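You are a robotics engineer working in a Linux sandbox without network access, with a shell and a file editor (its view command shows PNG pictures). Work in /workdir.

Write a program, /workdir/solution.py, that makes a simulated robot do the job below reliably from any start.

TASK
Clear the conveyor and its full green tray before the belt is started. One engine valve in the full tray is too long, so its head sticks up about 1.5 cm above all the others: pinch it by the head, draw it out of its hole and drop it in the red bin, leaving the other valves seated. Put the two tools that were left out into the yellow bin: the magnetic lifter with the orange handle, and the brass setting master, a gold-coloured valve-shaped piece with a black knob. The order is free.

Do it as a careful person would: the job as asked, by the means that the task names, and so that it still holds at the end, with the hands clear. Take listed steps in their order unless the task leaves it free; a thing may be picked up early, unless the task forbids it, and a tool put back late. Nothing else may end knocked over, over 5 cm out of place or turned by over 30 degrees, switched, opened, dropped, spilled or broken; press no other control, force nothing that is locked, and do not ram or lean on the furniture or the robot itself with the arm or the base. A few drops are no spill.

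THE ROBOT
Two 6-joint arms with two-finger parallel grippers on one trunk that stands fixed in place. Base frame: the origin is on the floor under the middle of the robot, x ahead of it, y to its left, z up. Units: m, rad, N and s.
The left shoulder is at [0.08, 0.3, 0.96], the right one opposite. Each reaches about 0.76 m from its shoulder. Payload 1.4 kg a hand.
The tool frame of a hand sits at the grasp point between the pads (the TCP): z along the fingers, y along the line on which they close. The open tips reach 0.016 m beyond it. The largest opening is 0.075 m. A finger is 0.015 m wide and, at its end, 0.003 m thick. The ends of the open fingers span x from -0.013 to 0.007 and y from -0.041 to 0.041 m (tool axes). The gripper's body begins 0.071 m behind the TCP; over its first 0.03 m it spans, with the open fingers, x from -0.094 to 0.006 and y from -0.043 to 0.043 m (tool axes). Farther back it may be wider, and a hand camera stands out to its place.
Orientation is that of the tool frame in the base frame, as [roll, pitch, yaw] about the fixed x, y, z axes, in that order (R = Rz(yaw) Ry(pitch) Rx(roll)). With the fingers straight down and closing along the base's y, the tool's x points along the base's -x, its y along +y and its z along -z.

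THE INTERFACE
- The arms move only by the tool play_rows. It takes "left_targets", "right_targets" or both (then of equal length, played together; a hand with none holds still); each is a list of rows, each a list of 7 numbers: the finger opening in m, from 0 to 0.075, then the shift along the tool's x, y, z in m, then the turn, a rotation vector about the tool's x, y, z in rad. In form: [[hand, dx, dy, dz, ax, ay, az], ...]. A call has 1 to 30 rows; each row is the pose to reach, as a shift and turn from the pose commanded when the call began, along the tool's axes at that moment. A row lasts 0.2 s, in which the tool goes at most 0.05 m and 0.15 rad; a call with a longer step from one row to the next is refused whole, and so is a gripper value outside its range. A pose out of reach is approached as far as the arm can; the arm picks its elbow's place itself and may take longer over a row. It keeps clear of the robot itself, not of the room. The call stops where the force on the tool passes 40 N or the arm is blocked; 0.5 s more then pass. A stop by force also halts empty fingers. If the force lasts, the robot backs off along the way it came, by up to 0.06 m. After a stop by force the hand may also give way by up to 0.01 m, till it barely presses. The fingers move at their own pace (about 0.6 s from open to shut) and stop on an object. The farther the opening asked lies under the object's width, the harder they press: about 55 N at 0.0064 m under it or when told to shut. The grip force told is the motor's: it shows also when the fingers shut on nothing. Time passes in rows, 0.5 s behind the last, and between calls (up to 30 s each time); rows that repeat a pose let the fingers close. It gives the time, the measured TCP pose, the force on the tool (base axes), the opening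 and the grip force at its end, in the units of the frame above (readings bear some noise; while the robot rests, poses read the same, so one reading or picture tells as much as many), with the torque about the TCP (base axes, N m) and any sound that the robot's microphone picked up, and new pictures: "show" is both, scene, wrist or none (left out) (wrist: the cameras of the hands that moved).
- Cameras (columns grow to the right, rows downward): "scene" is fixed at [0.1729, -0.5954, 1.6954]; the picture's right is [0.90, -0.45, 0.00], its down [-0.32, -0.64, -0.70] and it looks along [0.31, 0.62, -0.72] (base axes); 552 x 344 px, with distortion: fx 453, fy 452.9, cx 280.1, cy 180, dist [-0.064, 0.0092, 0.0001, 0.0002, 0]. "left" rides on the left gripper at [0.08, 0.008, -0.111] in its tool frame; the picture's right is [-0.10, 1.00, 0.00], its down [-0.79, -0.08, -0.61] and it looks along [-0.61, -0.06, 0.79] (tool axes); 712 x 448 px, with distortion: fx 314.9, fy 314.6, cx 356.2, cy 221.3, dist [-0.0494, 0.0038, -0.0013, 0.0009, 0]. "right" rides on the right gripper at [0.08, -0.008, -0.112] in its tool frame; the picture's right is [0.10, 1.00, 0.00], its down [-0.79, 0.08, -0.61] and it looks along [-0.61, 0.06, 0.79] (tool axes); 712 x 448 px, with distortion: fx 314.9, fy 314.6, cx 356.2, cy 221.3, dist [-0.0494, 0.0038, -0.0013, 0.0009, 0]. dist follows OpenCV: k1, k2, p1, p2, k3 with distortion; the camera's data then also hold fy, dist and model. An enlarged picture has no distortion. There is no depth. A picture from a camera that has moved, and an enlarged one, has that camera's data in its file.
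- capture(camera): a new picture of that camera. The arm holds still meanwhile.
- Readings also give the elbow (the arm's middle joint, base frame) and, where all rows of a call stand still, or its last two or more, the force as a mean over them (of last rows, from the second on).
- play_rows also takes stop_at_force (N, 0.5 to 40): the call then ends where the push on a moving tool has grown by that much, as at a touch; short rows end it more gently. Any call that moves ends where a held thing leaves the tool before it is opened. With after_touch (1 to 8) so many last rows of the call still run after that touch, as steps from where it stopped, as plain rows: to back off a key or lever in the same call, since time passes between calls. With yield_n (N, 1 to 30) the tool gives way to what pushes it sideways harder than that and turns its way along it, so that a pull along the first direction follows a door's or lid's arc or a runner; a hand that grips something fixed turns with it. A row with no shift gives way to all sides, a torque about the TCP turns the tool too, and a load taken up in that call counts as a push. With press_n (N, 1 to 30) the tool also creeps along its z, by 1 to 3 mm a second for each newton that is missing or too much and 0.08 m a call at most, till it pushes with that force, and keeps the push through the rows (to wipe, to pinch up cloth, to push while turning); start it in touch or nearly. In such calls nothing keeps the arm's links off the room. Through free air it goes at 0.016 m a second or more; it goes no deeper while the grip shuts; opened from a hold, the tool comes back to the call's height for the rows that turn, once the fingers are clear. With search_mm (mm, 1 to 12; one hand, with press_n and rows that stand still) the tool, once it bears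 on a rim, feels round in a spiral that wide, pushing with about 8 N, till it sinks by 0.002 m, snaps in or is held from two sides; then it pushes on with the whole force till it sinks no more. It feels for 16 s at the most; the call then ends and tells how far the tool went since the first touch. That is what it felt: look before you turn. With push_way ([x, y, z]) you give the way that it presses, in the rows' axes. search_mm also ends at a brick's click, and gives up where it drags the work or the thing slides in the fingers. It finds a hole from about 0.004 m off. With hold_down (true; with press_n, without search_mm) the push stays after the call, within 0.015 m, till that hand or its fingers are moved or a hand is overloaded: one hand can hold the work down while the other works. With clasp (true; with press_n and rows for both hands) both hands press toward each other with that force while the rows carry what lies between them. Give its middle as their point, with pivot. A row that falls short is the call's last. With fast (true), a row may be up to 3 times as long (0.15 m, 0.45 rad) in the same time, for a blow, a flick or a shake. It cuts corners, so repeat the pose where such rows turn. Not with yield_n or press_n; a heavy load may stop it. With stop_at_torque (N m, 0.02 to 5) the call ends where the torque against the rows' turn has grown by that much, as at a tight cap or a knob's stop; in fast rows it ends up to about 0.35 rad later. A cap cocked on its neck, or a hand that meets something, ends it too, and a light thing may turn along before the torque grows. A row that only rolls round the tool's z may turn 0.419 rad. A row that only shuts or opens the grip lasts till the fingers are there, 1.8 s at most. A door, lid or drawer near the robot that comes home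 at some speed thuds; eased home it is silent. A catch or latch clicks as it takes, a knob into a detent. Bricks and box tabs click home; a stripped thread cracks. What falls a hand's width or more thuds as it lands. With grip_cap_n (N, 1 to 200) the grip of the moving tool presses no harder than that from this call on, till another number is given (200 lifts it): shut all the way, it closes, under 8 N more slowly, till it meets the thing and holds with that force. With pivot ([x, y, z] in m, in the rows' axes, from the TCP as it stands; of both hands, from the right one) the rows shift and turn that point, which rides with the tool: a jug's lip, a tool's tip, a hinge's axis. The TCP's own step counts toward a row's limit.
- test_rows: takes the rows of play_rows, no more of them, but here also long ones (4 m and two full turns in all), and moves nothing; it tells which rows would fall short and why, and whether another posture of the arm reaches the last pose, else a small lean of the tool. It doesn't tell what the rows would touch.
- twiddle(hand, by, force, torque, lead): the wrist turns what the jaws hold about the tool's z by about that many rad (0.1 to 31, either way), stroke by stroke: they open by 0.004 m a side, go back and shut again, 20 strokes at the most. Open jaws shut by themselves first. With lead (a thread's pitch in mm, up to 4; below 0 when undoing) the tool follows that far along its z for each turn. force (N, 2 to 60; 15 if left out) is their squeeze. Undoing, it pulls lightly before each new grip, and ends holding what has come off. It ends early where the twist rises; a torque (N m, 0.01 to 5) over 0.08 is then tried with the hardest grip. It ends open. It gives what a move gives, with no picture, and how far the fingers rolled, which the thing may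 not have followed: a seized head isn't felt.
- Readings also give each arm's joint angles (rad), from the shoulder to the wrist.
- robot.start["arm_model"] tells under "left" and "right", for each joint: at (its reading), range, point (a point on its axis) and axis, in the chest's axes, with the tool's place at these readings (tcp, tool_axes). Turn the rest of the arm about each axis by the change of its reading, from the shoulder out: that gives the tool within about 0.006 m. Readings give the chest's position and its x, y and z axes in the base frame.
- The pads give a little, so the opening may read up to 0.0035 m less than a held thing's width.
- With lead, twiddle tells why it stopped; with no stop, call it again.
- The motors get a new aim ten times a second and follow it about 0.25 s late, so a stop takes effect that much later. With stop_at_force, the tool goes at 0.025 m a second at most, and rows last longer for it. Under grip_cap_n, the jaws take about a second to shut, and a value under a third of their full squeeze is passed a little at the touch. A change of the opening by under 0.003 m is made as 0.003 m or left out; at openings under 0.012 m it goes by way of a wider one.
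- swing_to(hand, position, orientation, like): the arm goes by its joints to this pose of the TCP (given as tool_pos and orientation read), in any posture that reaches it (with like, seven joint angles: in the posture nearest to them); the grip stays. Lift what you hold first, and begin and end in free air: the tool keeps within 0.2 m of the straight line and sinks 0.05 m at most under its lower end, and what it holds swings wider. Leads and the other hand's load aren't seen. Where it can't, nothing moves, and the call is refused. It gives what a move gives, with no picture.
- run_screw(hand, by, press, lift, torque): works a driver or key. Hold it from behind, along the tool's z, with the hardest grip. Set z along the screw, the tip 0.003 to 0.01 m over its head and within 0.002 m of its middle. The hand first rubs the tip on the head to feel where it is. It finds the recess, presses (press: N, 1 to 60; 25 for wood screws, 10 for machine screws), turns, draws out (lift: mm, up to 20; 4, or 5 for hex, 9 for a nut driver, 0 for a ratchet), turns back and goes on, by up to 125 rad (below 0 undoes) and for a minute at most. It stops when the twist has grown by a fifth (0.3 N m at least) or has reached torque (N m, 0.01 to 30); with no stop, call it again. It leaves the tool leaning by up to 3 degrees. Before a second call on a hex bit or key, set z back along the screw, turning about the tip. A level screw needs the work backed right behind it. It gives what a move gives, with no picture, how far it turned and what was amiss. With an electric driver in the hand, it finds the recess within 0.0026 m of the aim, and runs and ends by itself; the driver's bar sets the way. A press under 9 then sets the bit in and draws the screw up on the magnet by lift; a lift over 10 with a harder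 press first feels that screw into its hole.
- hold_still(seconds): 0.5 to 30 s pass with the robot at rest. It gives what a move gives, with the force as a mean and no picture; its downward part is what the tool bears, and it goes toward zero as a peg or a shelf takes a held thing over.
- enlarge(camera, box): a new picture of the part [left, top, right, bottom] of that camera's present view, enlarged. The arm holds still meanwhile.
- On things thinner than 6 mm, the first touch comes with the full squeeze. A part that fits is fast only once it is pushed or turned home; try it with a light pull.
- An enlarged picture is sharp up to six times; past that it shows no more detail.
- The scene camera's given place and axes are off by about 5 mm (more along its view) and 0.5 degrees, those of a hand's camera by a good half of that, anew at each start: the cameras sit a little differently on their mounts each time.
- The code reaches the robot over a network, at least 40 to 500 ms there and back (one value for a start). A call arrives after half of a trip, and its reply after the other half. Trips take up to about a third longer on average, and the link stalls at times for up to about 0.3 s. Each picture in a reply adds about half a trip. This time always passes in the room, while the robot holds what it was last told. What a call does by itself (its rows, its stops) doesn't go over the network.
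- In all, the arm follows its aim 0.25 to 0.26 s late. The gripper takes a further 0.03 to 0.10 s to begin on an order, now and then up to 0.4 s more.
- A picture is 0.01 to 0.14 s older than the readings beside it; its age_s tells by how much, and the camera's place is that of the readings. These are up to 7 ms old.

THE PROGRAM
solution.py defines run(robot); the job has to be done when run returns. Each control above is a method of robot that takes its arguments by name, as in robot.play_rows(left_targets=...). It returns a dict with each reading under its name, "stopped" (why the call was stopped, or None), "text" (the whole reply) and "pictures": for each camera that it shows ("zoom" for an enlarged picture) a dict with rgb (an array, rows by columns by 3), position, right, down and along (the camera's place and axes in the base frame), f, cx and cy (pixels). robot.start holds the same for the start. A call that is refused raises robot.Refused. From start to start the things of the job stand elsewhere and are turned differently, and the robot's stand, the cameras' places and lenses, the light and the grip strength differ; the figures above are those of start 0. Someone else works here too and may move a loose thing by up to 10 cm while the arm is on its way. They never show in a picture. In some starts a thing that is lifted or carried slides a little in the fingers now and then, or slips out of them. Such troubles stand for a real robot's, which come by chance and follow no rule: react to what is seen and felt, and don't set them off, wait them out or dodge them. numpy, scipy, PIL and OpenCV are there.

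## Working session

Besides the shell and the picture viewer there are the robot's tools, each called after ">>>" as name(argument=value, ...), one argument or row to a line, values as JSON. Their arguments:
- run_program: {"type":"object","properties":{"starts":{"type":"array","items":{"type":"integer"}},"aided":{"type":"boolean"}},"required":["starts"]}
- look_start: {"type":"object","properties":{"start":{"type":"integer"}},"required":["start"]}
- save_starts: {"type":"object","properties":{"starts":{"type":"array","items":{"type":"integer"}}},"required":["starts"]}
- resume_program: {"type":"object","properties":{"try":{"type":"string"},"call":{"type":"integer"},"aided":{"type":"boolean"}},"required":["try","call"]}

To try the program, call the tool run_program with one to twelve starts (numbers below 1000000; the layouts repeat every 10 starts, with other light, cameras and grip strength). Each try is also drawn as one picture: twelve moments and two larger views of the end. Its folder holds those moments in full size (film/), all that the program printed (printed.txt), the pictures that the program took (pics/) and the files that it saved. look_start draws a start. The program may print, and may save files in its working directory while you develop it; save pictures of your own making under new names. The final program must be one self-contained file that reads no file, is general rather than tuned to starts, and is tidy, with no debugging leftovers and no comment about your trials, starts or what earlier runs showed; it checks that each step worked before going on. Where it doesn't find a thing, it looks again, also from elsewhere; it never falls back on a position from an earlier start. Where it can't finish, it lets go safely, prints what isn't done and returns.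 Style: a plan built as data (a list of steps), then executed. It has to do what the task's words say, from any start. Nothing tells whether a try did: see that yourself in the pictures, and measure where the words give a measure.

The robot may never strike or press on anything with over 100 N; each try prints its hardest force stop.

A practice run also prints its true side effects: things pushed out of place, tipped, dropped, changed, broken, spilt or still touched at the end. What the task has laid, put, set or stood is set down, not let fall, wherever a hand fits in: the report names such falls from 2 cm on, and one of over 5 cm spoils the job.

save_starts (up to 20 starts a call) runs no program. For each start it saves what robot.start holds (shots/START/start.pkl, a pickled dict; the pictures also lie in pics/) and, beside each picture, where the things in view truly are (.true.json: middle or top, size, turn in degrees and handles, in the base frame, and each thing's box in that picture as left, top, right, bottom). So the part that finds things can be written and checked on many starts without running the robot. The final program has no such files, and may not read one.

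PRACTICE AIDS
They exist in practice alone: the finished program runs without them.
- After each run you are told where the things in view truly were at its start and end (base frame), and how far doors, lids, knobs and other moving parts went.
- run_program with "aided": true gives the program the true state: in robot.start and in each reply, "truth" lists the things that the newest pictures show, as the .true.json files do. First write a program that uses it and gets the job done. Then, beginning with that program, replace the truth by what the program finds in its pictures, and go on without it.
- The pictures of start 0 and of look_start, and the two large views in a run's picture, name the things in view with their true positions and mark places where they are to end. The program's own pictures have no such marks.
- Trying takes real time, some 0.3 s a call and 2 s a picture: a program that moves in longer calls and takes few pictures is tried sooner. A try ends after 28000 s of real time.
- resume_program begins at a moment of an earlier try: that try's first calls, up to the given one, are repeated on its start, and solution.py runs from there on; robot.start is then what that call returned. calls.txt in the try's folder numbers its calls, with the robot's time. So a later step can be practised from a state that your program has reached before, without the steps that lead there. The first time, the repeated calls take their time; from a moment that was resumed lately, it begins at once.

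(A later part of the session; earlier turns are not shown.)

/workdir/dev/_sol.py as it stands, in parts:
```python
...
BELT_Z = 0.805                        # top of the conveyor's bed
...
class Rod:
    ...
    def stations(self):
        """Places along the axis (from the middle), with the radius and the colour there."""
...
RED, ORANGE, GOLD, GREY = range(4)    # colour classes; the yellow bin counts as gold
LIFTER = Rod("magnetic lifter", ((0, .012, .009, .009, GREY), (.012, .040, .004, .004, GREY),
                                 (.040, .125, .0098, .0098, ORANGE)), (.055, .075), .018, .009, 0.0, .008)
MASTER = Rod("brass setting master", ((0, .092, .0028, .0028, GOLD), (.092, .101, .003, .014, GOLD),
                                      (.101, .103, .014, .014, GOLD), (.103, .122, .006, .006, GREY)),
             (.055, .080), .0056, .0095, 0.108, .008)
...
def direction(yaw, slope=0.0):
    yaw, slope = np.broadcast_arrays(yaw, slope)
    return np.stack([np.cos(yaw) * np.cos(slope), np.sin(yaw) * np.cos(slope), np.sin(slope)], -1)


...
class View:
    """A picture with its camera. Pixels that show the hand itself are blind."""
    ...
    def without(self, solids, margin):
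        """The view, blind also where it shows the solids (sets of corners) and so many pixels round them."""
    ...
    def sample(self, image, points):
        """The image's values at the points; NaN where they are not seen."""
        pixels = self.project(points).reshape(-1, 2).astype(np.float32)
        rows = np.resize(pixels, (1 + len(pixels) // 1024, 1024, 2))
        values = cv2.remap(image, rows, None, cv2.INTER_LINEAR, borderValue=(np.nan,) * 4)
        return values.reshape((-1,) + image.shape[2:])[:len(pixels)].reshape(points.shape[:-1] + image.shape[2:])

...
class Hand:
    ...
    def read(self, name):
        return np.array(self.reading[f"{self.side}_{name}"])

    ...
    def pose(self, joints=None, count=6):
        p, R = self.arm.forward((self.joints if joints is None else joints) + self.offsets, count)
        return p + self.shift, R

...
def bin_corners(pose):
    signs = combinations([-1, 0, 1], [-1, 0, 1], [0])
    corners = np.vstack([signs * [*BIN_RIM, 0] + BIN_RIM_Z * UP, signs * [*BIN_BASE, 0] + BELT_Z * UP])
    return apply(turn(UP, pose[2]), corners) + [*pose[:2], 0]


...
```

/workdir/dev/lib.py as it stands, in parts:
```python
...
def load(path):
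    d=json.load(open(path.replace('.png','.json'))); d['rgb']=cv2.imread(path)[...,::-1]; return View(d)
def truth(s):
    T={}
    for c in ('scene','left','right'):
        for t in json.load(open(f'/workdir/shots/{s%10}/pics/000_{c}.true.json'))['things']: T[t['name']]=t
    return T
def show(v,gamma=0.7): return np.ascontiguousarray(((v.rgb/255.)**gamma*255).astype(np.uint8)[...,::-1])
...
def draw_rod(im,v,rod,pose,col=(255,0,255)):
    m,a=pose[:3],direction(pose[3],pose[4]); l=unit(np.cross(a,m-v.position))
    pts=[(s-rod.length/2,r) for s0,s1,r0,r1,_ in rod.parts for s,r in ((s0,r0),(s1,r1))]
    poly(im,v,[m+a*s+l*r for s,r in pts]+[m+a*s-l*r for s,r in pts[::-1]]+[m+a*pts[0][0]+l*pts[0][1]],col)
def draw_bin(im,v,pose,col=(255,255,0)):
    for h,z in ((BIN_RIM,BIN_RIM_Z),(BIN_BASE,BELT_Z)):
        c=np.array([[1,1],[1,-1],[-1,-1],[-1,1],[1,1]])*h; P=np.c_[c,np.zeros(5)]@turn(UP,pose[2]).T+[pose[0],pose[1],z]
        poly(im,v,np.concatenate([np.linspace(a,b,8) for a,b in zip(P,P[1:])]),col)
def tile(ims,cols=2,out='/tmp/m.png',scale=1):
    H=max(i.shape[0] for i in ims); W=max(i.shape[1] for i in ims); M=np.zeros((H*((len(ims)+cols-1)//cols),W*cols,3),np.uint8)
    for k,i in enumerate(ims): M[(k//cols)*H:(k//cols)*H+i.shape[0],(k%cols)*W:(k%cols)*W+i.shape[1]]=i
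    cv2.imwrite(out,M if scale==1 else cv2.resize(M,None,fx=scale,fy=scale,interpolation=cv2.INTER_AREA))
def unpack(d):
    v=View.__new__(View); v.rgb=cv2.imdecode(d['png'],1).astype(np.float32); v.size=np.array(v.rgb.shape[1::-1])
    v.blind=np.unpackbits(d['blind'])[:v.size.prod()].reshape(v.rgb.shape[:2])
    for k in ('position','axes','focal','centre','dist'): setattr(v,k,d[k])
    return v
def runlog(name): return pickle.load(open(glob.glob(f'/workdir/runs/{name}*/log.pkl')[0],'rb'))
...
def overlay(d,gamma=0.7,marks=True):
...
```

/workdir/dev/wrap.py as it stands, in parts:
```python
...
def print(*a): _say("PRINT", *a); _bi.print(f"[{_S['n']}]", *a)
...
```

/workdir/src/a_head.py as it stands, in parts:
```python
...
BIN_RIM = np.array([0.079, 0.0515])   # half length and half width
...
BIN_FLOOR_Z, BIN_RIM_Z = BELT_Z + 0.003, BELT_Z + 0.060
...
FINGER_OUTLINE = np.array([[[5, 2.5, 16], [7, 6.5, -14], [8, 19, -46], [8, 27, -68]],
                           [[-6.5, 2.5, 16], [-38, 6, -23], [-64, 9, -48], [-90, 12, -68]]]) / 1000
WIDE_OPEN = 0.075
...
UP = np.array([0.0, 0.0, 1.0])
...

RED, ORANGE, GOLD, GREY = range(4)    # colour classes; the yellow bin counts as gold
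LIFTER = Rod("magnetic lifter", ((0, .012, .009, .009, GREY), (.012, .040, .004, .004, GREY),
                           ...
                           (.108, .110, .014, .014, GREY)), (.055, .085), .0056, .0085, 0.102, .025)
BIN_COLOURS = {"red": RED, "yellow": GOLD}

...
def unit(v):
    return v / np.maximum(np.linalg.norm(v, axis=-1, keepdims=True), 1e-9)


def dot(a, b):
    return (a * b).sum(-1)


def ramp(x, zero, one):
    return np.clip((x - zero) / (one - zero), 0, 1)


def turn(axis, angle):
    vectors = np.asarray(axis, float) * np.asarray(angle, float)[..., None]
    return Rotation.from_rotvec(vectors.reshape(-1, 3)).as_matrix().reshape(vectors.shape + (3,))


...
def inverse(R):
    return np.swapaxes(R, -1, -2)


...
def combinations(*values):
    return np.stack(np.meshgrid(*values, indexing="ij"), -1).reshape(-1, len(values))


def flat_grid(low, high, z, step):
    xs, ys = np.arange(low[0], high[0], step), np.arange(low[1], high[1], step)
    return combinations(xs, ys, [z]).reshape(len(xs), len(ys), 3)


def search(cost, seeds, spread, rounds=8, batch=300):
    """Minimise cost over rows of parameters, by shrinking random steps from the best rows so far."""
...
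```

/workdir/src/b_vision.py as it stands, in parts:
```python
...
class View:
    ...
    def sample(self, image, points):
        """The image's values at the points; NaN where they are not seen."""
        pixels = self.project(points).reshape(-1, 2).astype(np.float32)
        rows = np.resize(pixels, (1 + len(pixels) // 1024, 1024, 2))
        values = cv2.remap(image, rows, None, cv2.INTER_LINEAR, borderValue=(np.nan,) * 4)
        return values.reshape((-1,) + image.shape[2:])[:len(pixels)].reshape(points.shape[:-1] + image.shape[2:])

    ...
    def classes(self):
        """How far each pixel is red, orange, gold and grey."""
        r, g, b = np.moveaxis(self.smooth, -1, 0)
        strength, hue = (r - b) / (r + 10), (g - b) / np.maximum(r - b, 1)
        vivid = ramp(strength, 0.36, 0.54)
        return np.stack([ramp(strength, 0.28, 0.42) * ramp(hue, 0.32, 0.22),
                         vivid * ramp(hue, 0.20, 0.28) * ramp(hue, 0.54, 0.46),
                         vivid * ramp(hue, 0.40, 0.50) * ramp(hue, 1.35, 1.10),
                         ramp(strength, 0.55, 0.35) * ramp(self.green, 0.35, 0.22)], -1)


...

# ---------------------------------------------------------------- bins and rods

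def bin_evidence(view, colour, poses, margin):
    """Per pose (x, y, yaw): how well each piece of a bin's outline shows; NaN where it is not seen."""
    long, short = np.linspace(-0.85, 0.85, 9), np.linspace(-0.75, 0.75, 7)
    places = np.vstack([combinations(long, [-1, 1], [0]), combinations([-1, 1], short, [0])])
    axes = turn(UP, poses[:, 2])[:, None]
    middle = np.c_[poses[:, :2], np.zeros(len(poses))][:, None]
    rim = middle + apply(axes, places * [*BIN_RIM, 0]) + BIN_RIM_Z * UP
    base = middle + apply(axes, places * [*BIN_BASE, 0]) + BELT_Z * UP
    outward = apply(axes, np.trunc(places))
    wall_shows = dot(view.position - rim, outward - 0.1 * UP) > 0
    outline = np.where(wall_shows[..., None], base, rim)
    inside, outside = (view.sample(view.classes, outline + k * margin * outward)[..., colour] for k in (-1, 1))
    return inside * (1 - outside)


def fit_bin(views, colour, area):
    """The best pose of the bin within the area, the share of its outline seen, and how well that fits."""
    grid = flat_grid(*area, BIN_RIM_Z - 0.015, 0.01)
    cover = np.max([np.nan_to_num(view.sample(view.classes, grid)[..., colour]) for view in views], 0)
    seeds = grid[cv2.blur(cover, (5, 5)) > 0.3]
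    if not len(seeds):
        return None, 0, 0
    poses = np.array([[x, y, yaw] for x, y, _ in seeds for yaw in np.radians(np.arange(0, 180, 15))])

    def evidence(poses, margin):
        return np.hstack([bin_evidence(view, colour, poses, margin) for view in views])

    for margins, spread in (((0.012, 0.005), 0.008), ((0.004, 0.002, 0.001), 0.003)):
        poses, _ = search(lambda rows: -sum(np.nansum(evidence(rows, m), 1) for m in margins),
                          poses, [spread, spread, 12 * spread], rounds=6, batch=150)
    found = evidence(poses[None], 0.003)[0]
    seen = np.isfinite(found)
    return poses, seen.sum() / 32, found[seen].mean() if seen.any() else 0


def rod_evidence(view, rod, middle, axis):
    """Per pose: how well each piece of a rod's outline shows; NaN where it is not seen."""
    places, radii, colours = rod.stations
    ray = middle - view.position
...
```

View /tmp/m1.png

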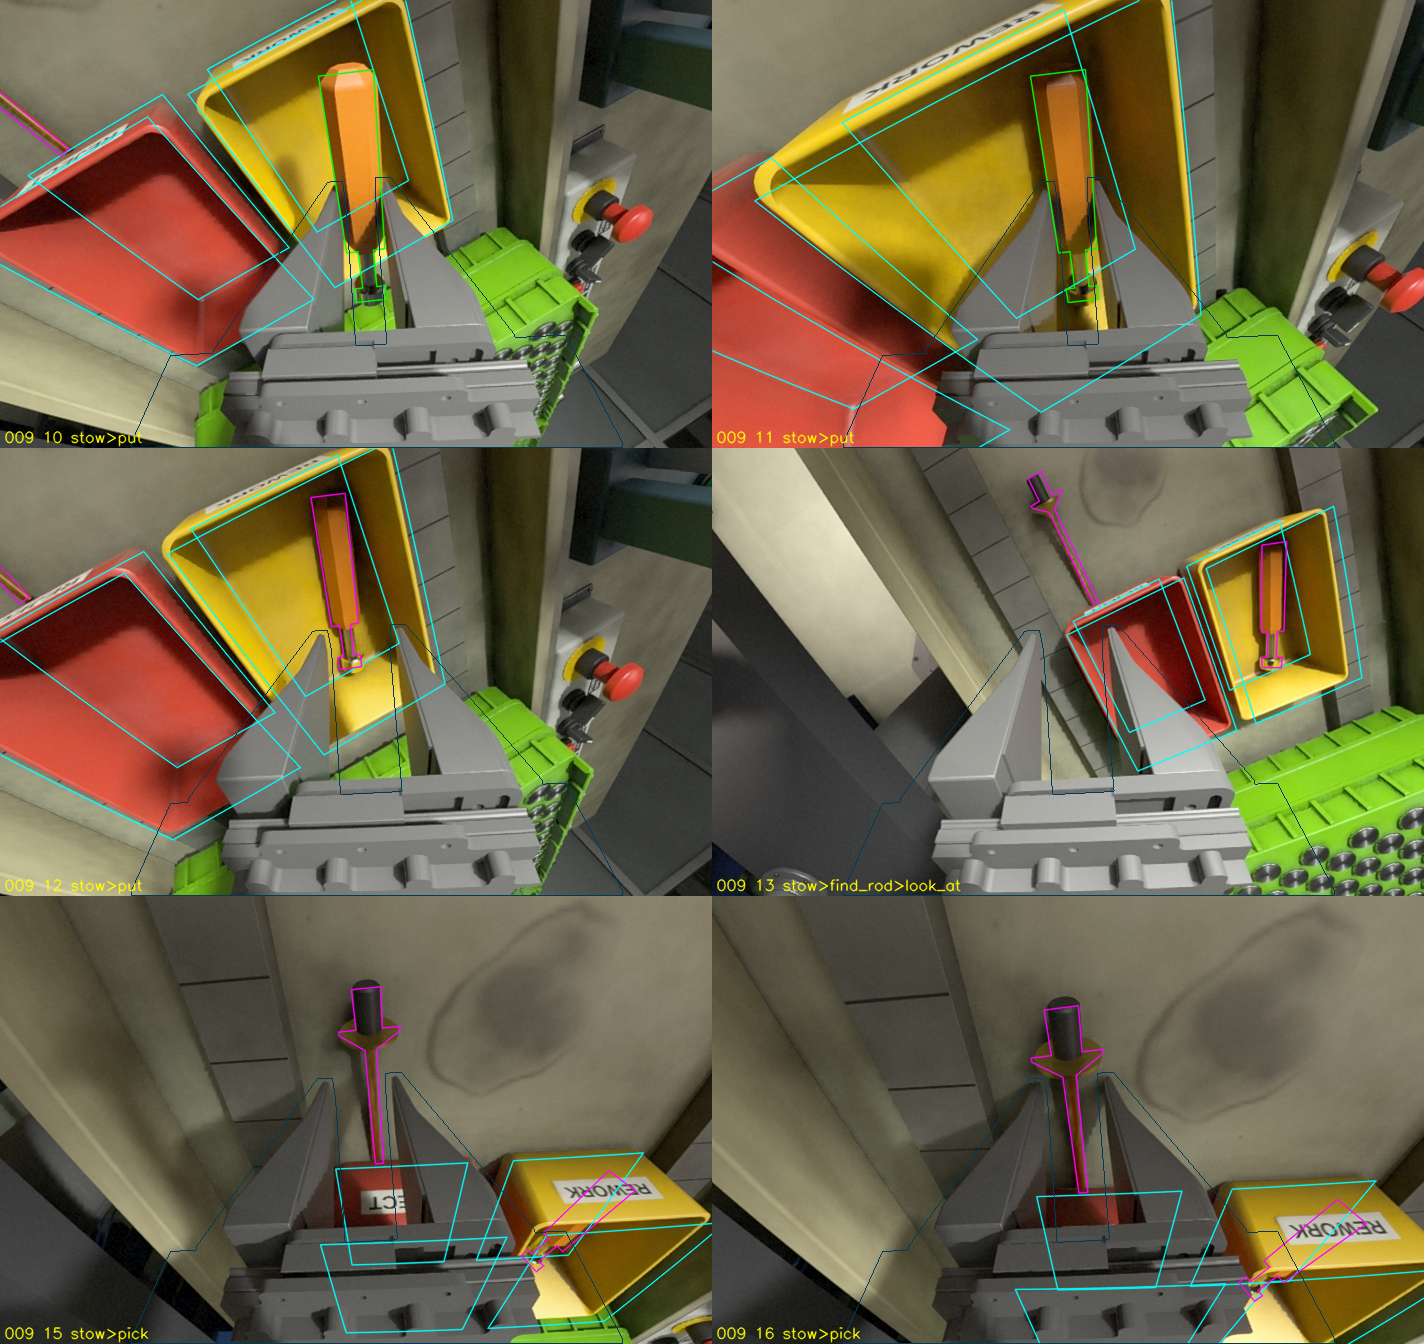

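View /tmp/m.png

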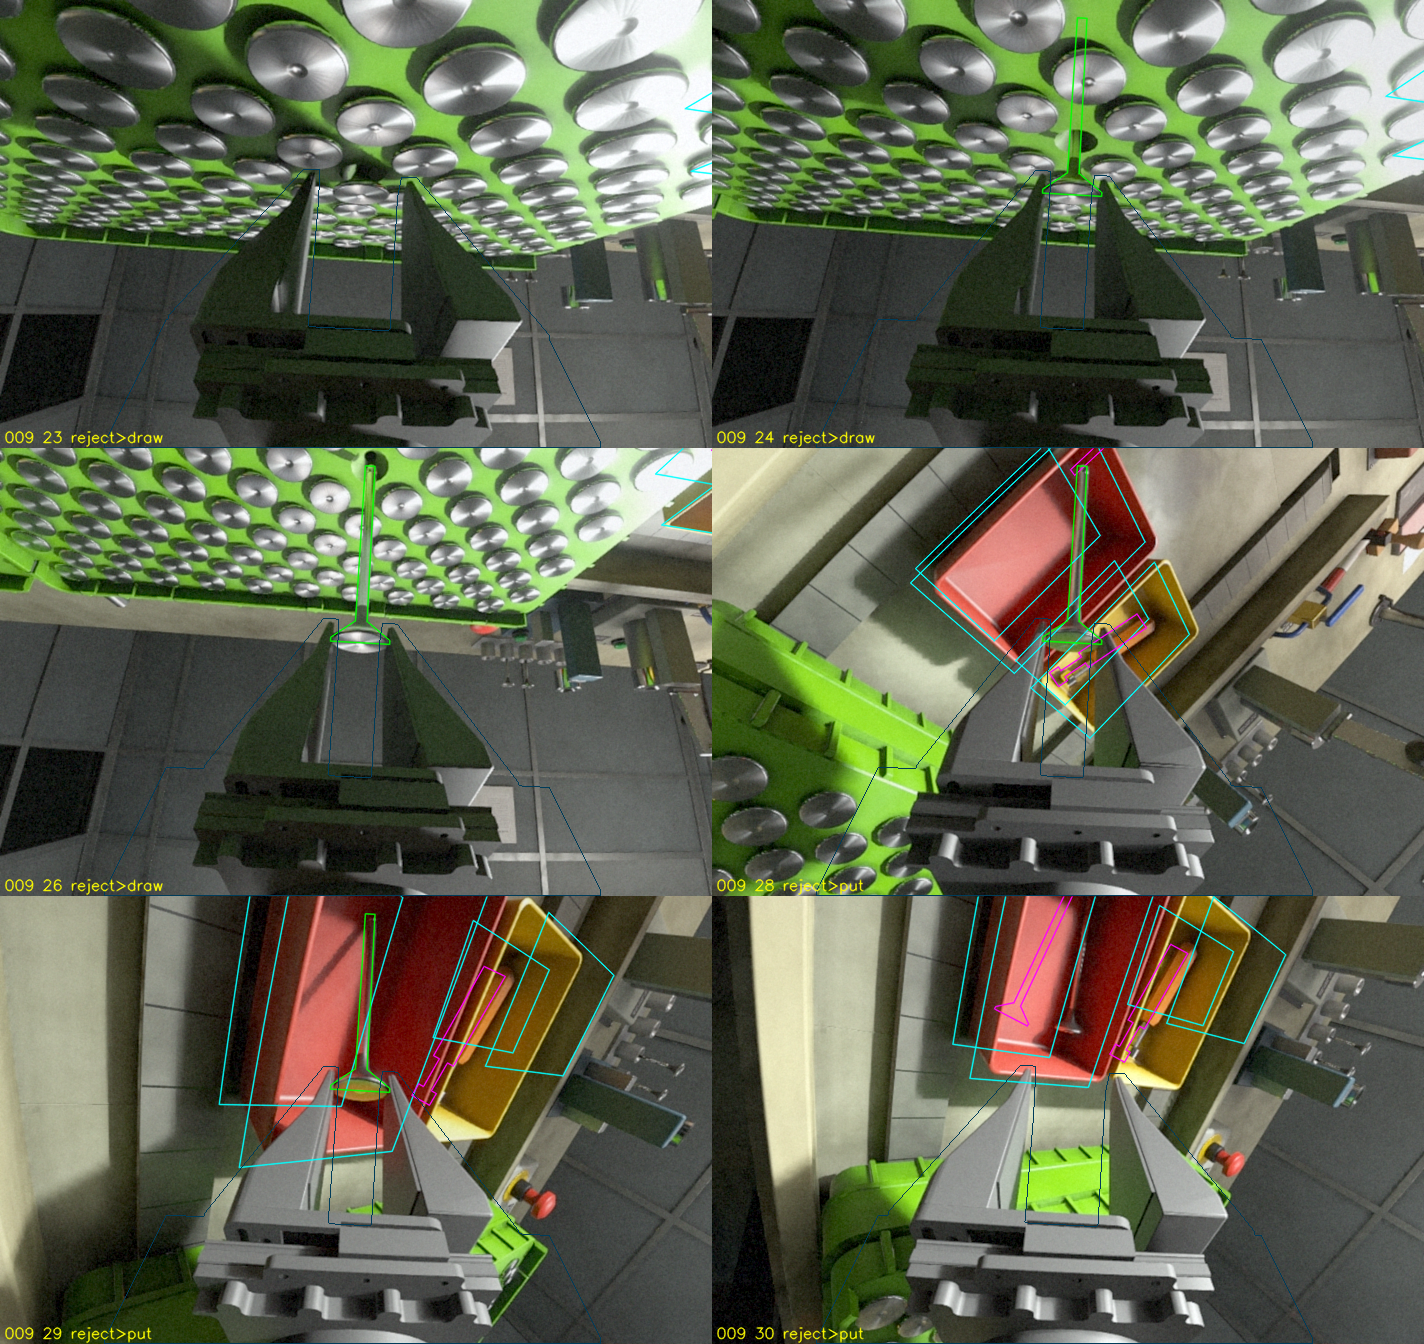

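```bash
cd /workdir/dev; cat > t16.py <<'E'
from lib import *
T=truth(8)
for n in ('reject bin','rework bin','brass setting master','magnetic lifter'): print({k:v for k,v in T[n].items() if k in('name','centre','size')})
L=runlog('009')
ims=[]
for k,box in ((13,(330,0,680,300)),(5,(200,150,712,448)),(16,(280,80,440,330)),(14,(280,30,440,280))):
    im=overlay(L['views'][k],0.7,0)[box[1]:box[3],box[0]:box[2]]; s=700/max(im.shape[:2]); ims.append(cv2.resize(im,None,fx=s,fy=s,interpolation=cv2.INTER_CUBIC))
tile(ims,2)
for k in (13,14,15,16):
    d=L['views'][k]; v=unpack(d['view']); pose=np.array([0.4483,0.2267,0.8145,1.5976,0.108])
    P=pose[:3]+MASTER.stations[0][::4,None]*direction(pose[3],pose[4])
    print(k,np.nan_to_num(v.sample(v.smooth,P)).round().astype(int).tolist())
    print('  bg',np.nan_to_num(v.sample(v.smooth,P+[0.006,0,0])).round().astype(int).tolist())
E
python3 t16.py
```

```text
{'name': 'reject bin', 'centre': [0.488, 0.079, 0.835], 'size': [0.16, 0.105, 0.06]}
{'name': 'rework bin', 'centre': [0.608, 0.08, 0.835], 'size': [0.16, 0.105, 0.06]}
{'name': 'brass setting master', 'centre': [0.468, 0.218, 0.814], 'size': [0.028, 0.028, 0.122]}
{'name': 'magnetic lifter', 'centre': [0.59, 0.277, 0.814], 'size': [0.018, 0.021, 0.125]}
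13 [[96, 59, 41], [109, 60, 26], [118, 79, 36], [115, 76, 33], [83, 56, 19], [79, 61, 23], [63, 43, 12], [55, 36, 8], [71, 43, 11], [16, 14, 13], [17, 16, 14]]
  bg [[100, 71, 54], [78, 75, 58], [85, 82, 62], [87, 84, 64], [95, 91, 70], [90, 88, 66], [81, 79, 60], [67, 64, 49], [73, 54, 20], [31, 29, 22], [31, 28, 23]]
14 [[0, 0, 0], [0, 0, 0], [0, 0, 0], [0, 0, 0], [0, 0, 0], [75, 36, 7], [65, 29, 4], [65, 31, 6], [35, 24, 6], [16, 14, 11], [17, 14, 12]]
  bg [[0, 0, 0], [0, 0, 0], [0, 0, 0], [0, 0, 0], [0, 0, 0], [82, 79, 59], [78, 75, 57], [73, 69, 53], [99, 77, 38], [35, 29, 15], [43, 40, 30]]
15 [[62, 20, 13], [81, 28, 9], [84, 30, 8], [86, 38, 11], [81, 44, 15], [76, 42, 12], [70, 40, 11], [63, 29, 7], [31, 22, 4], [17, 15, 13], [17, 15, 13]]
  bg [[64, 21, 13], [71, 68, 51], [73, 70, 52], [75, 72, 54], [81, 79, 58], [80, 77, 58], [0, 0, 0], [73, 70, 52], [57, 43, 11], [41, 32, 13], [50, 46, 35]]
16 [[43, 12, 7], [70, 18, 5], [68, 20, 4], [68, 22, 6], [69, 25, 6], [59, 19, 2], [56, 17, 1], [50, 17, 1], [34, 26, 5], [16, 14, 11], [20, 18, 15]]
  bg [[61, 19, 12], [71, 70, 52], [72, 69, 52], [71, 69, 52], [67, 65, 49], [38, 35, 25], [35, 31, 22], [34, 32, 22], [47, 36, 8], [39, 32, 15], [38, 35, 26]]
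```

View /tmp/m.png

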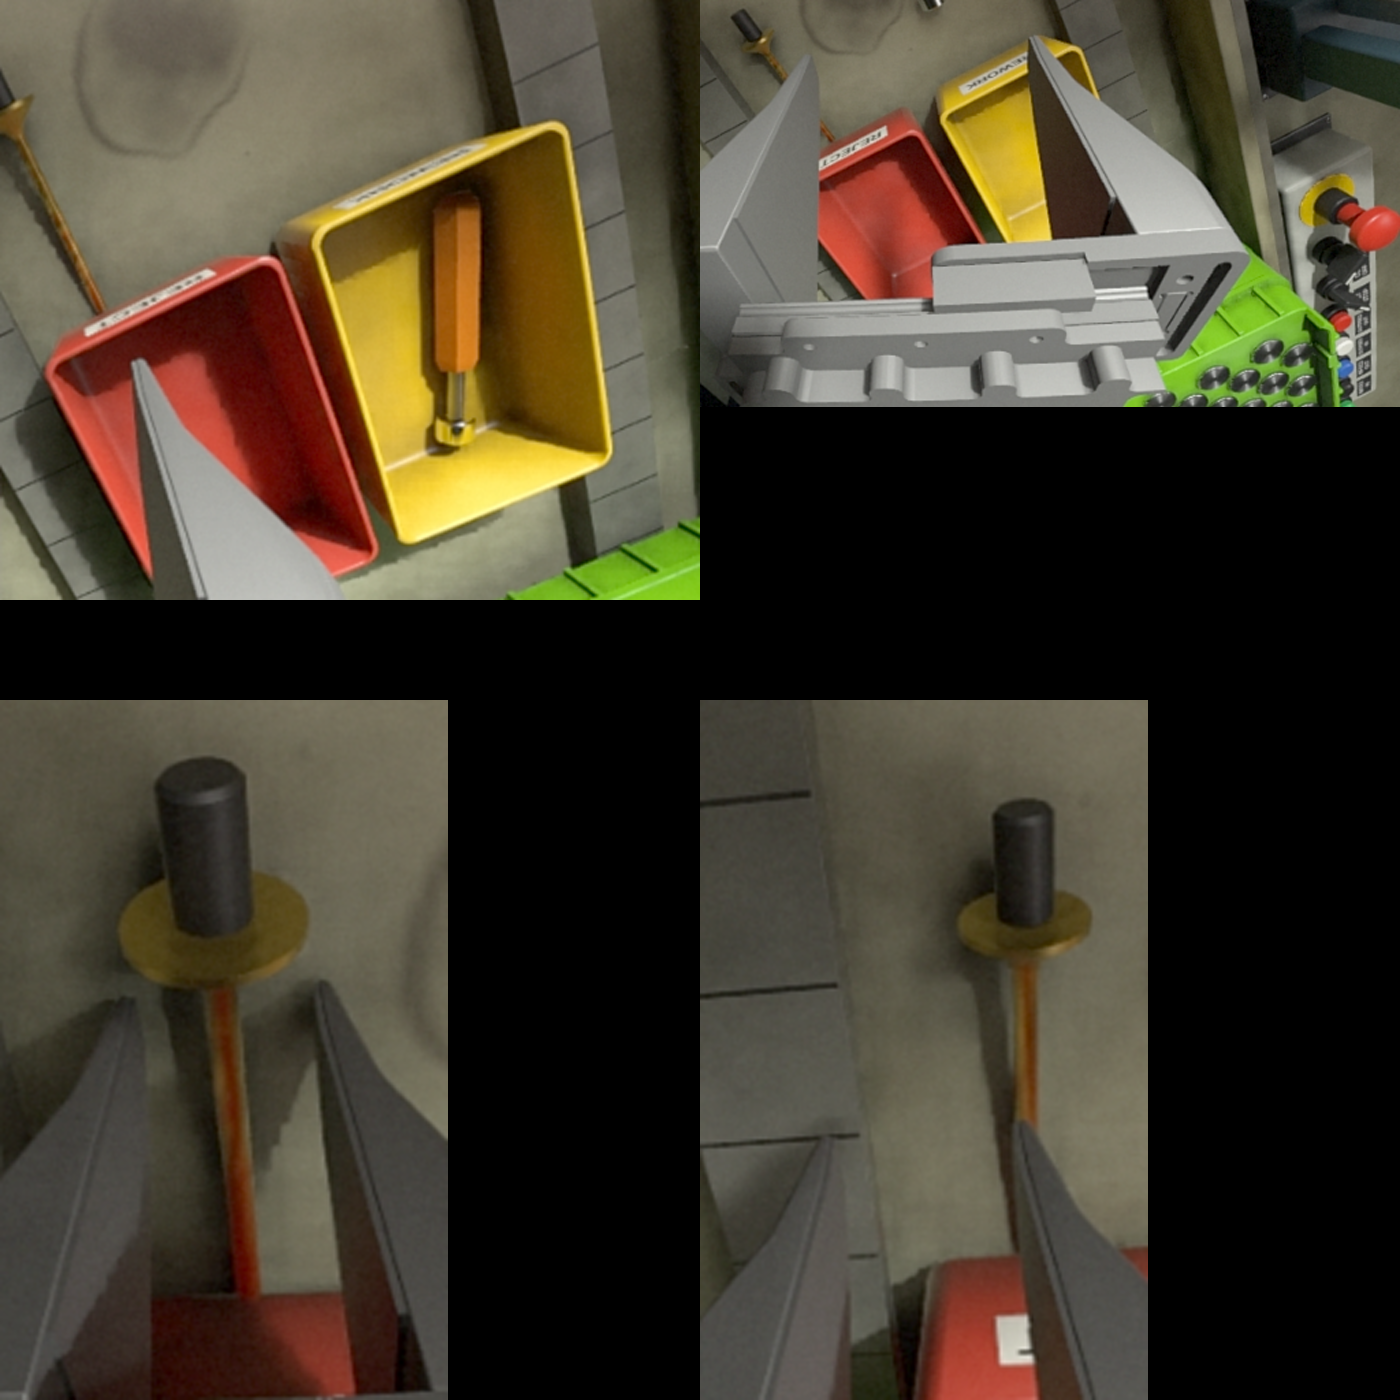

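```bash
cd /workdir; python3 - <<'E'
import re
p='src/b_vision.py'; s=open(p).read()
i=s.index('# ---------------------------------------------------------------- bins and rods')
s=s[:i]+'''# ---------------------------------------------------------------- bins and rods

def outline_evidence(view, points, outward, colours):
    """How well each point shows as the edge of a patch of its colour; NaN where it is not seen."""
    inside, outside = (view.sample(view.classes, points + k * outward)[:, np.arange(len(colours)), colours]
                       for k in (-1, 1))
    step = np.linalg.norm(view.sample(view.tone, points - outward) - view.sample(view.tone, points + outward), axis=-1)
    return inside * (0.5 * (1 - outside) + (0.5 + 0.5 * outside) * ramp(step, 0.4, 2.4))


def summary(pose, evidence):
    """A pose with the share of its outline that is seen, and how well that fits."""
    seen = np.isfinite(evidence)
    return pose, seen.mean(), evidence[seen].sum() / max(seen.sum(), 1)


def bin_seeds(view, colour, area):
    """Poses (x, y, yaw) of a bin wherever the picture has its colour."""
    grid = flat_grid(*area, BIN_RIM_Z - 0.015, 0.01)
    cover = cv2.blur(np.nan_to_num(view.sample(view.classes, grid)[..., colour]), (5, 5))
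    places = grid[cover >= min(0.3, cover.max())][:400]
    return np.array([[x, y, yaw] for x, y, _ in places for yaw in np.radians(np.arange(0, 180, 15))])


def fit_bin(view, colour, seeds):
    """The bin's best pose near the seeds, by its rim (see summary)."""
    places = np.vstack([combinations(np.linspace(-0.85, 0.85, 12), [-1, 1], [0]),
                        combinations([-1, 1], np.linspace(-0.75, 0.75, 8), [0])])

    def evidence(poses, margin):
        axes = inverse(turn(UP, poses[:, 2]))
        rim = np.c_[poses[:, :2], np.full(len(poses), BIN_RIM_Z)][:, None] + places * [*BIN_RIM, 0] @ axes
        return outline_evidence(view, rim, margin * np.trunc(places) @ axes, np.full(len(places), colour))

    pose = seeds
    for margins, spread in (((0.010, 0.004), 0.008), ((0.003, 0.0015), 0.003)):
        pose, _ = search(lambda rows: -sum(np.nan_to_num(evidence(rows, m), nan=0.2).sum(1) for m in margins),
                         pose, [spread, spread, 12 * spread], rounds=6, batch=150)
    return summary(pose, evidence(pose[None], 0.002))


def rod_evidence(view, rod, poses):
    """Per pose (x, y, z, yaw, slope): how well each piece of the rod's outline shows."""
    places, radii, colours = rod.stations
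    middle, axis = poses[:, :3], direction(poses[:, 3], poses[:, 4])
    ray = middle - view.position
    margin = max(0.0012, 1.6 * np.linalg.norm(ray, axis=1).mean() / view.focal[0])
    across = unit(np.cross(axis, ray))[:, None]
    centres = middle[:, None] + places[:, None] * axis[:, None]
    outline = [centres + side * radii[:, None] * across for side in (-1, 1)]
    outward = [np.broadcast_to(side * across, centres.shape) for side in (-1, 1)]
    for side, radius in ((-1, radii[0]), (1, radii[-1])):
        end = middle + side * rod.length / 2 * axis
        sight = unit(end - view.position)
        beyond = unit(side * axis - dot(side * axis, sight)[:, None] * sight)
        face = radius * np.abs(dot(axis, sight))[:, None] * beyond
        outline.append((end + face)[:, None] + np.array([[-0.3], [0], [0.3]]) * radius * across)
        outward.append(np.repeat(1.5 * beyond[:, None], 3, 1))
    return outline_evidence(view, np.concatenate(outline, 1), np.concatenate(outward, 1) * margin,
                            np.r_[colours, colours, [colours[0]] * 3, [colours[-1]] * 3])


def rod_seeds(view, rod, area, support):
    """Poses of the rod lying on the support, wherever the picture has lines of its colour."""
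    grid = flat_grid(*area, support + rod.rest_height, 0.001)
    tone = view.sample(view.tone, grid)
    gx, gy = np.nan_to_num(np.gradient(tone, axis=(0, 1)))
    twice = ((gx + 1j * gy) ** 2).sum(-1)
    twice = ndimage.gaussian_filter(twice / (np.abs(twice) + 0.1), 2 + 500 * rod.grip_width / 2)[::3, ::3]
    grid, colour = grid[::3, ::3], rod.stations[2][len(rod.stations[2]) // 2]
    weight = (np.abs(twice) * np.nan_to_num(view.sample(view.classes, grid)[..., colour])).ravel()
    best = np.argsort(-weight)[:np.clip((weight > 0.04).sum(), 1, 2500)]
    places, yaws = grid.reshape(-1, 3)[best], np.angle(twice).ravel()[best] / 2
    return np.vstack([np.c_[places, yaws + k * np.pi / 2, np.full(len(best), rod.rest_slope)] for k in (-1, 1)])


def fit_rod(view, rod, seeds, spread=(0.004, 0.004, 0, 0.08, 0), prior=lambda poses: 0):
    """The rod's best pose near the seeds (see summary)."""
    pose, _ = search(lambda poses: prior(poses) - np.nan_to_num(rod_evidence(view, rod, poses), nan=0.2).mean(1),
                     seeds, spread, rounds=10)
    return summary(pose, rod_evidence(view, rod, pose[None]))
'''
s=s.replace('''        """How far each pixel is red, orange, gold and grey."""''','''        """How far each pixel belongs to each colour class. Brass mirrors what is near, so any warm hue will do."""''')
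s=s.replace('''                         ramp(strength, 0.55, 0.35) * ramp(self.green, 0.35, 0.22)], -1)''','''                         vivid * ramp(hue, 0.08, 0.20) * ramp(hue, 1.35, 1.10),
                         ramp(strength, 0.55, 0.35) * ramp(self.green, 0.35, 0.22)], -1)''')
s=s.replace('''        values = cv2.remap(image, rows, None, cv2.INTER_LINEAR, borderValue=(np.nan,) * 4)
''','''        values = cv2.remap(image, rows, None, cv2.INTER_LINEAR, borderValue=(np.nan,) * 4)
''')
open(p,'w').write(s)
p='src/a_head.py'; s=open(p).read()
s=s.replace('RED, ORANGE, GOLD, GREY = range(4)    # colour classes; the yellow bin counts as gold','RED, ORANGE, YELLOW, BRASS, GREY = range(5)      # colour classes')
s=s.replace('"yellow": GOLD','"yellow": YELLOW').replace('GOLD','BRASS')
s=s.replace('[[-6.5, 2.5, 16], [-38, 6, -23], [-64, 9, -48], [-90, 12, -68]]','[[-6.5, 2.5, 16], [-38, 9, -23], [-64, 18, -48], [-90, 22, -68]]')
open(p,'w').write(s)
E
cd dev; cat > t17.py <<'E'
from lib import *
import cv2
im=np.random.rand(20,20,5).astype(np.float32)
try: print(cv2.remap(im,np.array([[[-5,3],[3,3]]],np.float32),None,cv2.INTER_LINEAR,borderValue=(np.nan,)*4))
except Exception as e: print(e)
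print(cv2.__version__)
E
python3 t17.py; cat t10.py
```

```text
[[[  nan   nan   nan   nan   nan]
  [0.093 0.878 0.889 0.172 0.132]]]
4.12.0
from lib import *
ims=[]
for s in range(0,12,1):
    st=pickle.load(open(f'../shots/{s}/start.pkl','rb')); T=truth(s)
    class Rb:
        start=st
        def play_rows(self,**k): return st
    h=Hand(Rb(),'left')
    for cam,v in (('left',h.look()),('scene',View(st['pictures']['scene']))):
        im=show(v); out=[]
        for rod,n in ((LIFTER,'magnetic lifter'),(MASTER,'brass setting master')):
            t=time.time(); seeds=rod_seeds(v,rod,((0.35,-0.1),(0.75,0.6)),BELT_Z)
            if not len(seeds): out.append('none'); continue
            pose,seen,fit=fit_rod([v],rod,seeds); draw_rod(im,v,rod,pose)
            out.append(f'{n[:5]} {((pose[:2]-T[n]["centre"][:2])*1000).round()} {np.degrees(pose[3])%360:.0f} {seen:.2f} {fit:.2f} {time.time()-t:.1f}s')
        for c,n in ((RED,'reject bin'),(GOLD,'rework bin')):
            t=time.time(); pose,seen,fit=fit_bin([v],c,((0.35,-0.1),(0.75,0.6)))
            if pose is None: out.append('none'); continue
            draw_bin(im,v,pose); out.append(f'{n[:4]} {((pose[:2]-T[n]["centre"][:2])*1000).round()} {np.degrees(pose[2])%180:.0f} {seen:.2f} {fit:.2f} {time.time()-t:.1f}s')
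        print(s,cam,' | '.join(out))
        if s in (0,3,6): ims.append(im)
tile(ims)
```

```bash
cd /workdir/dev; cat > t17.py <<'E'
from lib import *
ims=[]
def report(v,T,off,tag,keep):
    im=show(v); out=[]; bins=[]
    for c,n in ((RED,'reject bin'),(YELLOW,'rework bin')):
        t=time.time(); pose,seen,fit=fit_bin(v,c,bin_seeds(v,c,((0.35,-0.1),(0.75,0.6))))
        tp=np.r_[np.array(T[n]['centre'][:2])+off,np.radians(T[n]['yaw'])]; loc=fit_bin(v,c,tp)
        draw_bin(im,v,pose); out.append(f'{n[:4]} {((pose[:2]-tp[:2])*1000).round()} {np.degrees(pose[2])%180:.0f} {seen:.2f} {fit:.2f} loc {((loc[0][:2]-tp[:2])*1000).round()} {loc[1]:.2f} {loc[2]:.2f}')
        bins.append(loc[0])
    w=v.without([bin_corners(b) for b in bins],3)
    for rod,n in ((LIFTER,'magnetic lifter'),(MASTER,'brass setting master')):
        t=time.time(); pose,seen,fit=fit_rod(w,rod,rod_seeds(w,rod,((0.35,-0.1),(0.75,0.6)),BELT_Z)); draw_rod(im,v,rod,pose)
        out.append(f'{n[:3]} {((pose[:2]-T[n]["centre"][:2]-off)*1000).round()} {np.degrees(pose[3])%360:.0f} {seen:.2f} {fit:.2f}')
    print(tag,' | '.join(out))
    if keep: ims.append(im)
for s in range(0,12,1):
    st=pickle.load(open(f'../shots/{s}/start.pkl','rb')); report(View(st['pictures']['scene']),truth(s),np.zeros(2),f's{s}',0)
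L=runlog('009')
for k in (1,5,6,10,11,12,13,14,15,16,28,29,30):
    d=L['views'][k]; report(unpack(d['view']),d['truth'],np.array([-0.0145,0.010]),f'v{k}',k in (1,10,13,28))
tile(ims)
E
python3 t17.py
```

```text
s0 reje [-14. -10.] 90 1.00 0.98 loc [-14. -10.] 1.00 0.98 | rewo [-13. -12.] 88 1.00 0.92 loc [-13. -12.] 1.00 0.92 | mag [-12.  -7.] 90 0.82 0.85 | bra [109.  64.] 265 0.97 0.92
s1 reje [-1. -2.] 89 1.00 0.99 loc [-1. -2.] 1.00 0.99 | rewo [ 0. -5.] 86 1.00 0.98 loc [ 0. -6.] 1.00 0.98 | mag [4. 2.] 91 0.72 0.97 | bra [122.  73.] 271 0.86 0.88
s2 reje [-6. -9.] 90 1.00 0.76 loc [-5. -9.] 1.00 0.76 | rewo [-1. -9.] 93 1.00 0.85 loc [-1. -9.] 1.00 0.85 | mag [-5. -5.] 90 1.00 0.89 | bra [106.  58.] 275 1.00 0.76
s3 reje [-5. -4.] 90 1.00 0.99 loc [-5. -4.] 1.00 0.99 | rewo [-6. -3.] 87 1.00 0.96 loc [-6. -3.] 1.00 0.96 | mag [-4. -4.] 91 1.00 0.97 | bra [128.  62.] 272 1.00 0.79
s4 reje [-1.  2.] 92 1.00 0.80 loc [-0. -5.] 1.00 0.81 | rewo [-0. -7.] 89 1.00 0.86 loc [-0. -7.] 1.00 0.86 | mag [ 6. -8.] 90 1.00 0.89 | bra [121.  60.] 269 1.00 0.83
s5 reje [ 9. -2.] 89 1.00 0.96 loc [ 9. -2.] 1.00 0.96 | rewo [10. -4.] 89 1.00 0.90 loc [10. -4.] 1.00 0.90 | mag [18.  1.] 91 0.95 0.70 | bra [136.  70.] 270 1.00 0.77
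s6 reje [ 4. 11.] 90 1.00 0.99 loc [ 4. 11.] 1.00 0.99 | rewo [ 4. 10.] 90 1.00 0.99 loc [ 4. 10.] 1.00 0.99 | mag [ 6. 14.] 89 1.00 0.95 | bra [138.  79.] 273 1.00 0.77
s7 reje [-5. -2.] 90 1.00 0.84 loc [-5. -3.] 1.00 0.84 | rewo [-5. -5.] 90 1.00 0.98 loc [-6. -5.] 1.00 0.98 | mag [-2. -2.] 89 1.00 0.84 | bra [113.  61.] 269 1.00 0.80
s8 reje [-19.  15.] 91 1.00 0.79 loc [-19.  15.] 1.00 0.79 | rewo [-16.  12.] 90 1.00 0.94 loc [-16.  14.] 1.00 0.94 | mag [-16.  20.] 89 1.00 0.96 | bra [96. 89.] 274 1.00 0.82
s9 reje [-6.  0.] 91 1.00 0.99 loc [-6.  1.] 1.00 0.99 | rewo [-4. -1.] 91 1.00 1.00 loc [1. 1.] 1.00 1.00 | mag [-5.  8.] 89 1.00 0.96 | bra [128.  71.] 273 1.00 0.74
s10 reje [10.  0.] 89 1.00 0.99 loc [11.  1.] 1.00 0.99 | rewo [11.  1.] 87 1.00 0.98 loc [11.  0.] 1.00 0.98 | mag [14. 10.] 91 0.82 0.97 | bra [131.  79.] 270 0.97 0.90
s11 reje [ 7. 13.] 92 1.00 0.83 loc [ 7. 12.] 1.00 0.82 | rewo [12. 42.] 87 1.00 0.73 loc [7. 5.] 1.00 0.81 | mag [9. 4.] 86 1.00 0.82 | bra [126.  69.] 270 1.00 0.78
v1 reje [-2.  3.] 90 1.00 0.97 loc [-2.  3.] 1.00 0.97 | rewo [ 3. -1.] 90 1.00 1.00 loc [ 3. -1.] 1.00 1.00 | mag [-2.  2.] 90 1.00 0.91 | bra [133.  61.] 274 1.00 0.64
v5 reje [-30.  40.] 178 0.42 0.93 loc [-2.  7.] 0.42 0.94 | rewo [-4. 25.] 91 0.53 0.85 loc [-3. 10.] 0.42 0.94 | mag [-6.  5.] 88 1.00 0.85 | bra [110.  65.] 270 1.00 0.79
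v6 reje [58. 87.] 166 0.10 0.22 loc [0. 0.] 0.00 0.00 | rewo [136. 165.] 91 0.57 0.17 loc [-6. 24.] 0.12 0.60 | mag [-6.  1.] 91 0.92 0.79 | bra [109.  63.] 270 1.00 0.72
v10 reje [1. 4.] 90 0.60 1.00 loc [1. 4.] 0.60 1.00 | rewo [-3.  4.] 91 0.72 1.00 loc [-3.  4.] 0.72 1.00 | mag [ -26. -156.] 80 0.47 0.40 | bra [  2. -30.] 91 0.26 1.00
v11 reje [ 7. 56.] 72 0.15 0.89 loc [14. 11.] 0.15 1.00 | rewo [-3. 22.] 89 0.40 1.00 loc [-3.  3.] 0.55 1.00 | mag [-260. -188.] 270 0.00 0.00 | bra [ 280. -122.] 253 0.67 0.23
v12 reje [ 0. -2.] 89 0.50 1.00 loc [ 0. -1.] 0.50 1.00 | rewo [-4.  3.] 88 0.68 1.00 loc [-2.  2.] 0.70 0.99 | mag [-96.  73.] 358 0.17 0.54 | bra [  3. -50.] 277 0.11 1.00
v13 reje [-9.  6.] 89 0.68 1.00 loc [-9.  6.] 0.68 1.00 | rewo [-7.  5.] 88 1.00 1.00 loc [-7.  5.] 1.00 1.00 | mag [-170.  112.] 267 0.65 0.46 | bra [-5. -1.] 91 0.90 0.92
v14 reje [-30.  51.] 35 0.30 0.76 loc [-7. 35.] 0.40 0.72 | rewo [-9.  6.] 88 0.57 1.00 loc [-12.  17.] 0.60 0.88 | mag [-168.  129.] 272 0.49 0.56 | bra [-4.  2.] 93 0.56 0.71
v15 reje [-35.  84.] 34 0.25 0.41 loc [-4. 26.] 0.05 1.00 | rewo [-12.  26.] 90 0.42 0.95 loc [-11.   8.] 0.45 1.00 | mag [-170.  121.] 269 0.53 0.54 | bra [-6.  1.] 91 0.74 0.91
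v16 reje [-33.  78.] 64 0.03 1.00 loc [0. 0.] 0.00 0.00 | rewo [-19.  33.] 94 0.35 0.94 loc [-18.   7.] 0.35 1.00 | mag [-168.  128.] 272 0.47 0.74 | bra [-6. -1.] 90 0.92 0.82
v28 reje [3. 8.] 92 0.85 0.92 loc [1. 8.] 0.82 0.91 | rewo [6. 9.] 85 0.78 0.87 loc [6. 9.] 0.75 0.95 | mag [-151.  -67.] 0 0.51 0.50 | bra [296. -13.] 258 1.00 0.36
v29 reje [5. 4.] 90 0.53 0.99 loc [5. 4.] 0.53 0.99 | rewo [8. 7.] 88 0.93 0.90 loc [8. 7.] 0.93 0.90 | mag [ -51. -117.] 0 0.24 0.71 | bra [ 295. -258.] 177 0.90 0.48
v30 reje [5. 3.] 88 0.65 0.99 loc [4. 3.] 0.65 0.99 | rewo [ 8. 11.] 86 0.88 0.95 loc [ 8. 12.] 0.88 0.95 | mag [-195.   -2.] 92 0.48 0.27 | bra [ -80. -210.] 91 1.00 0.25
```

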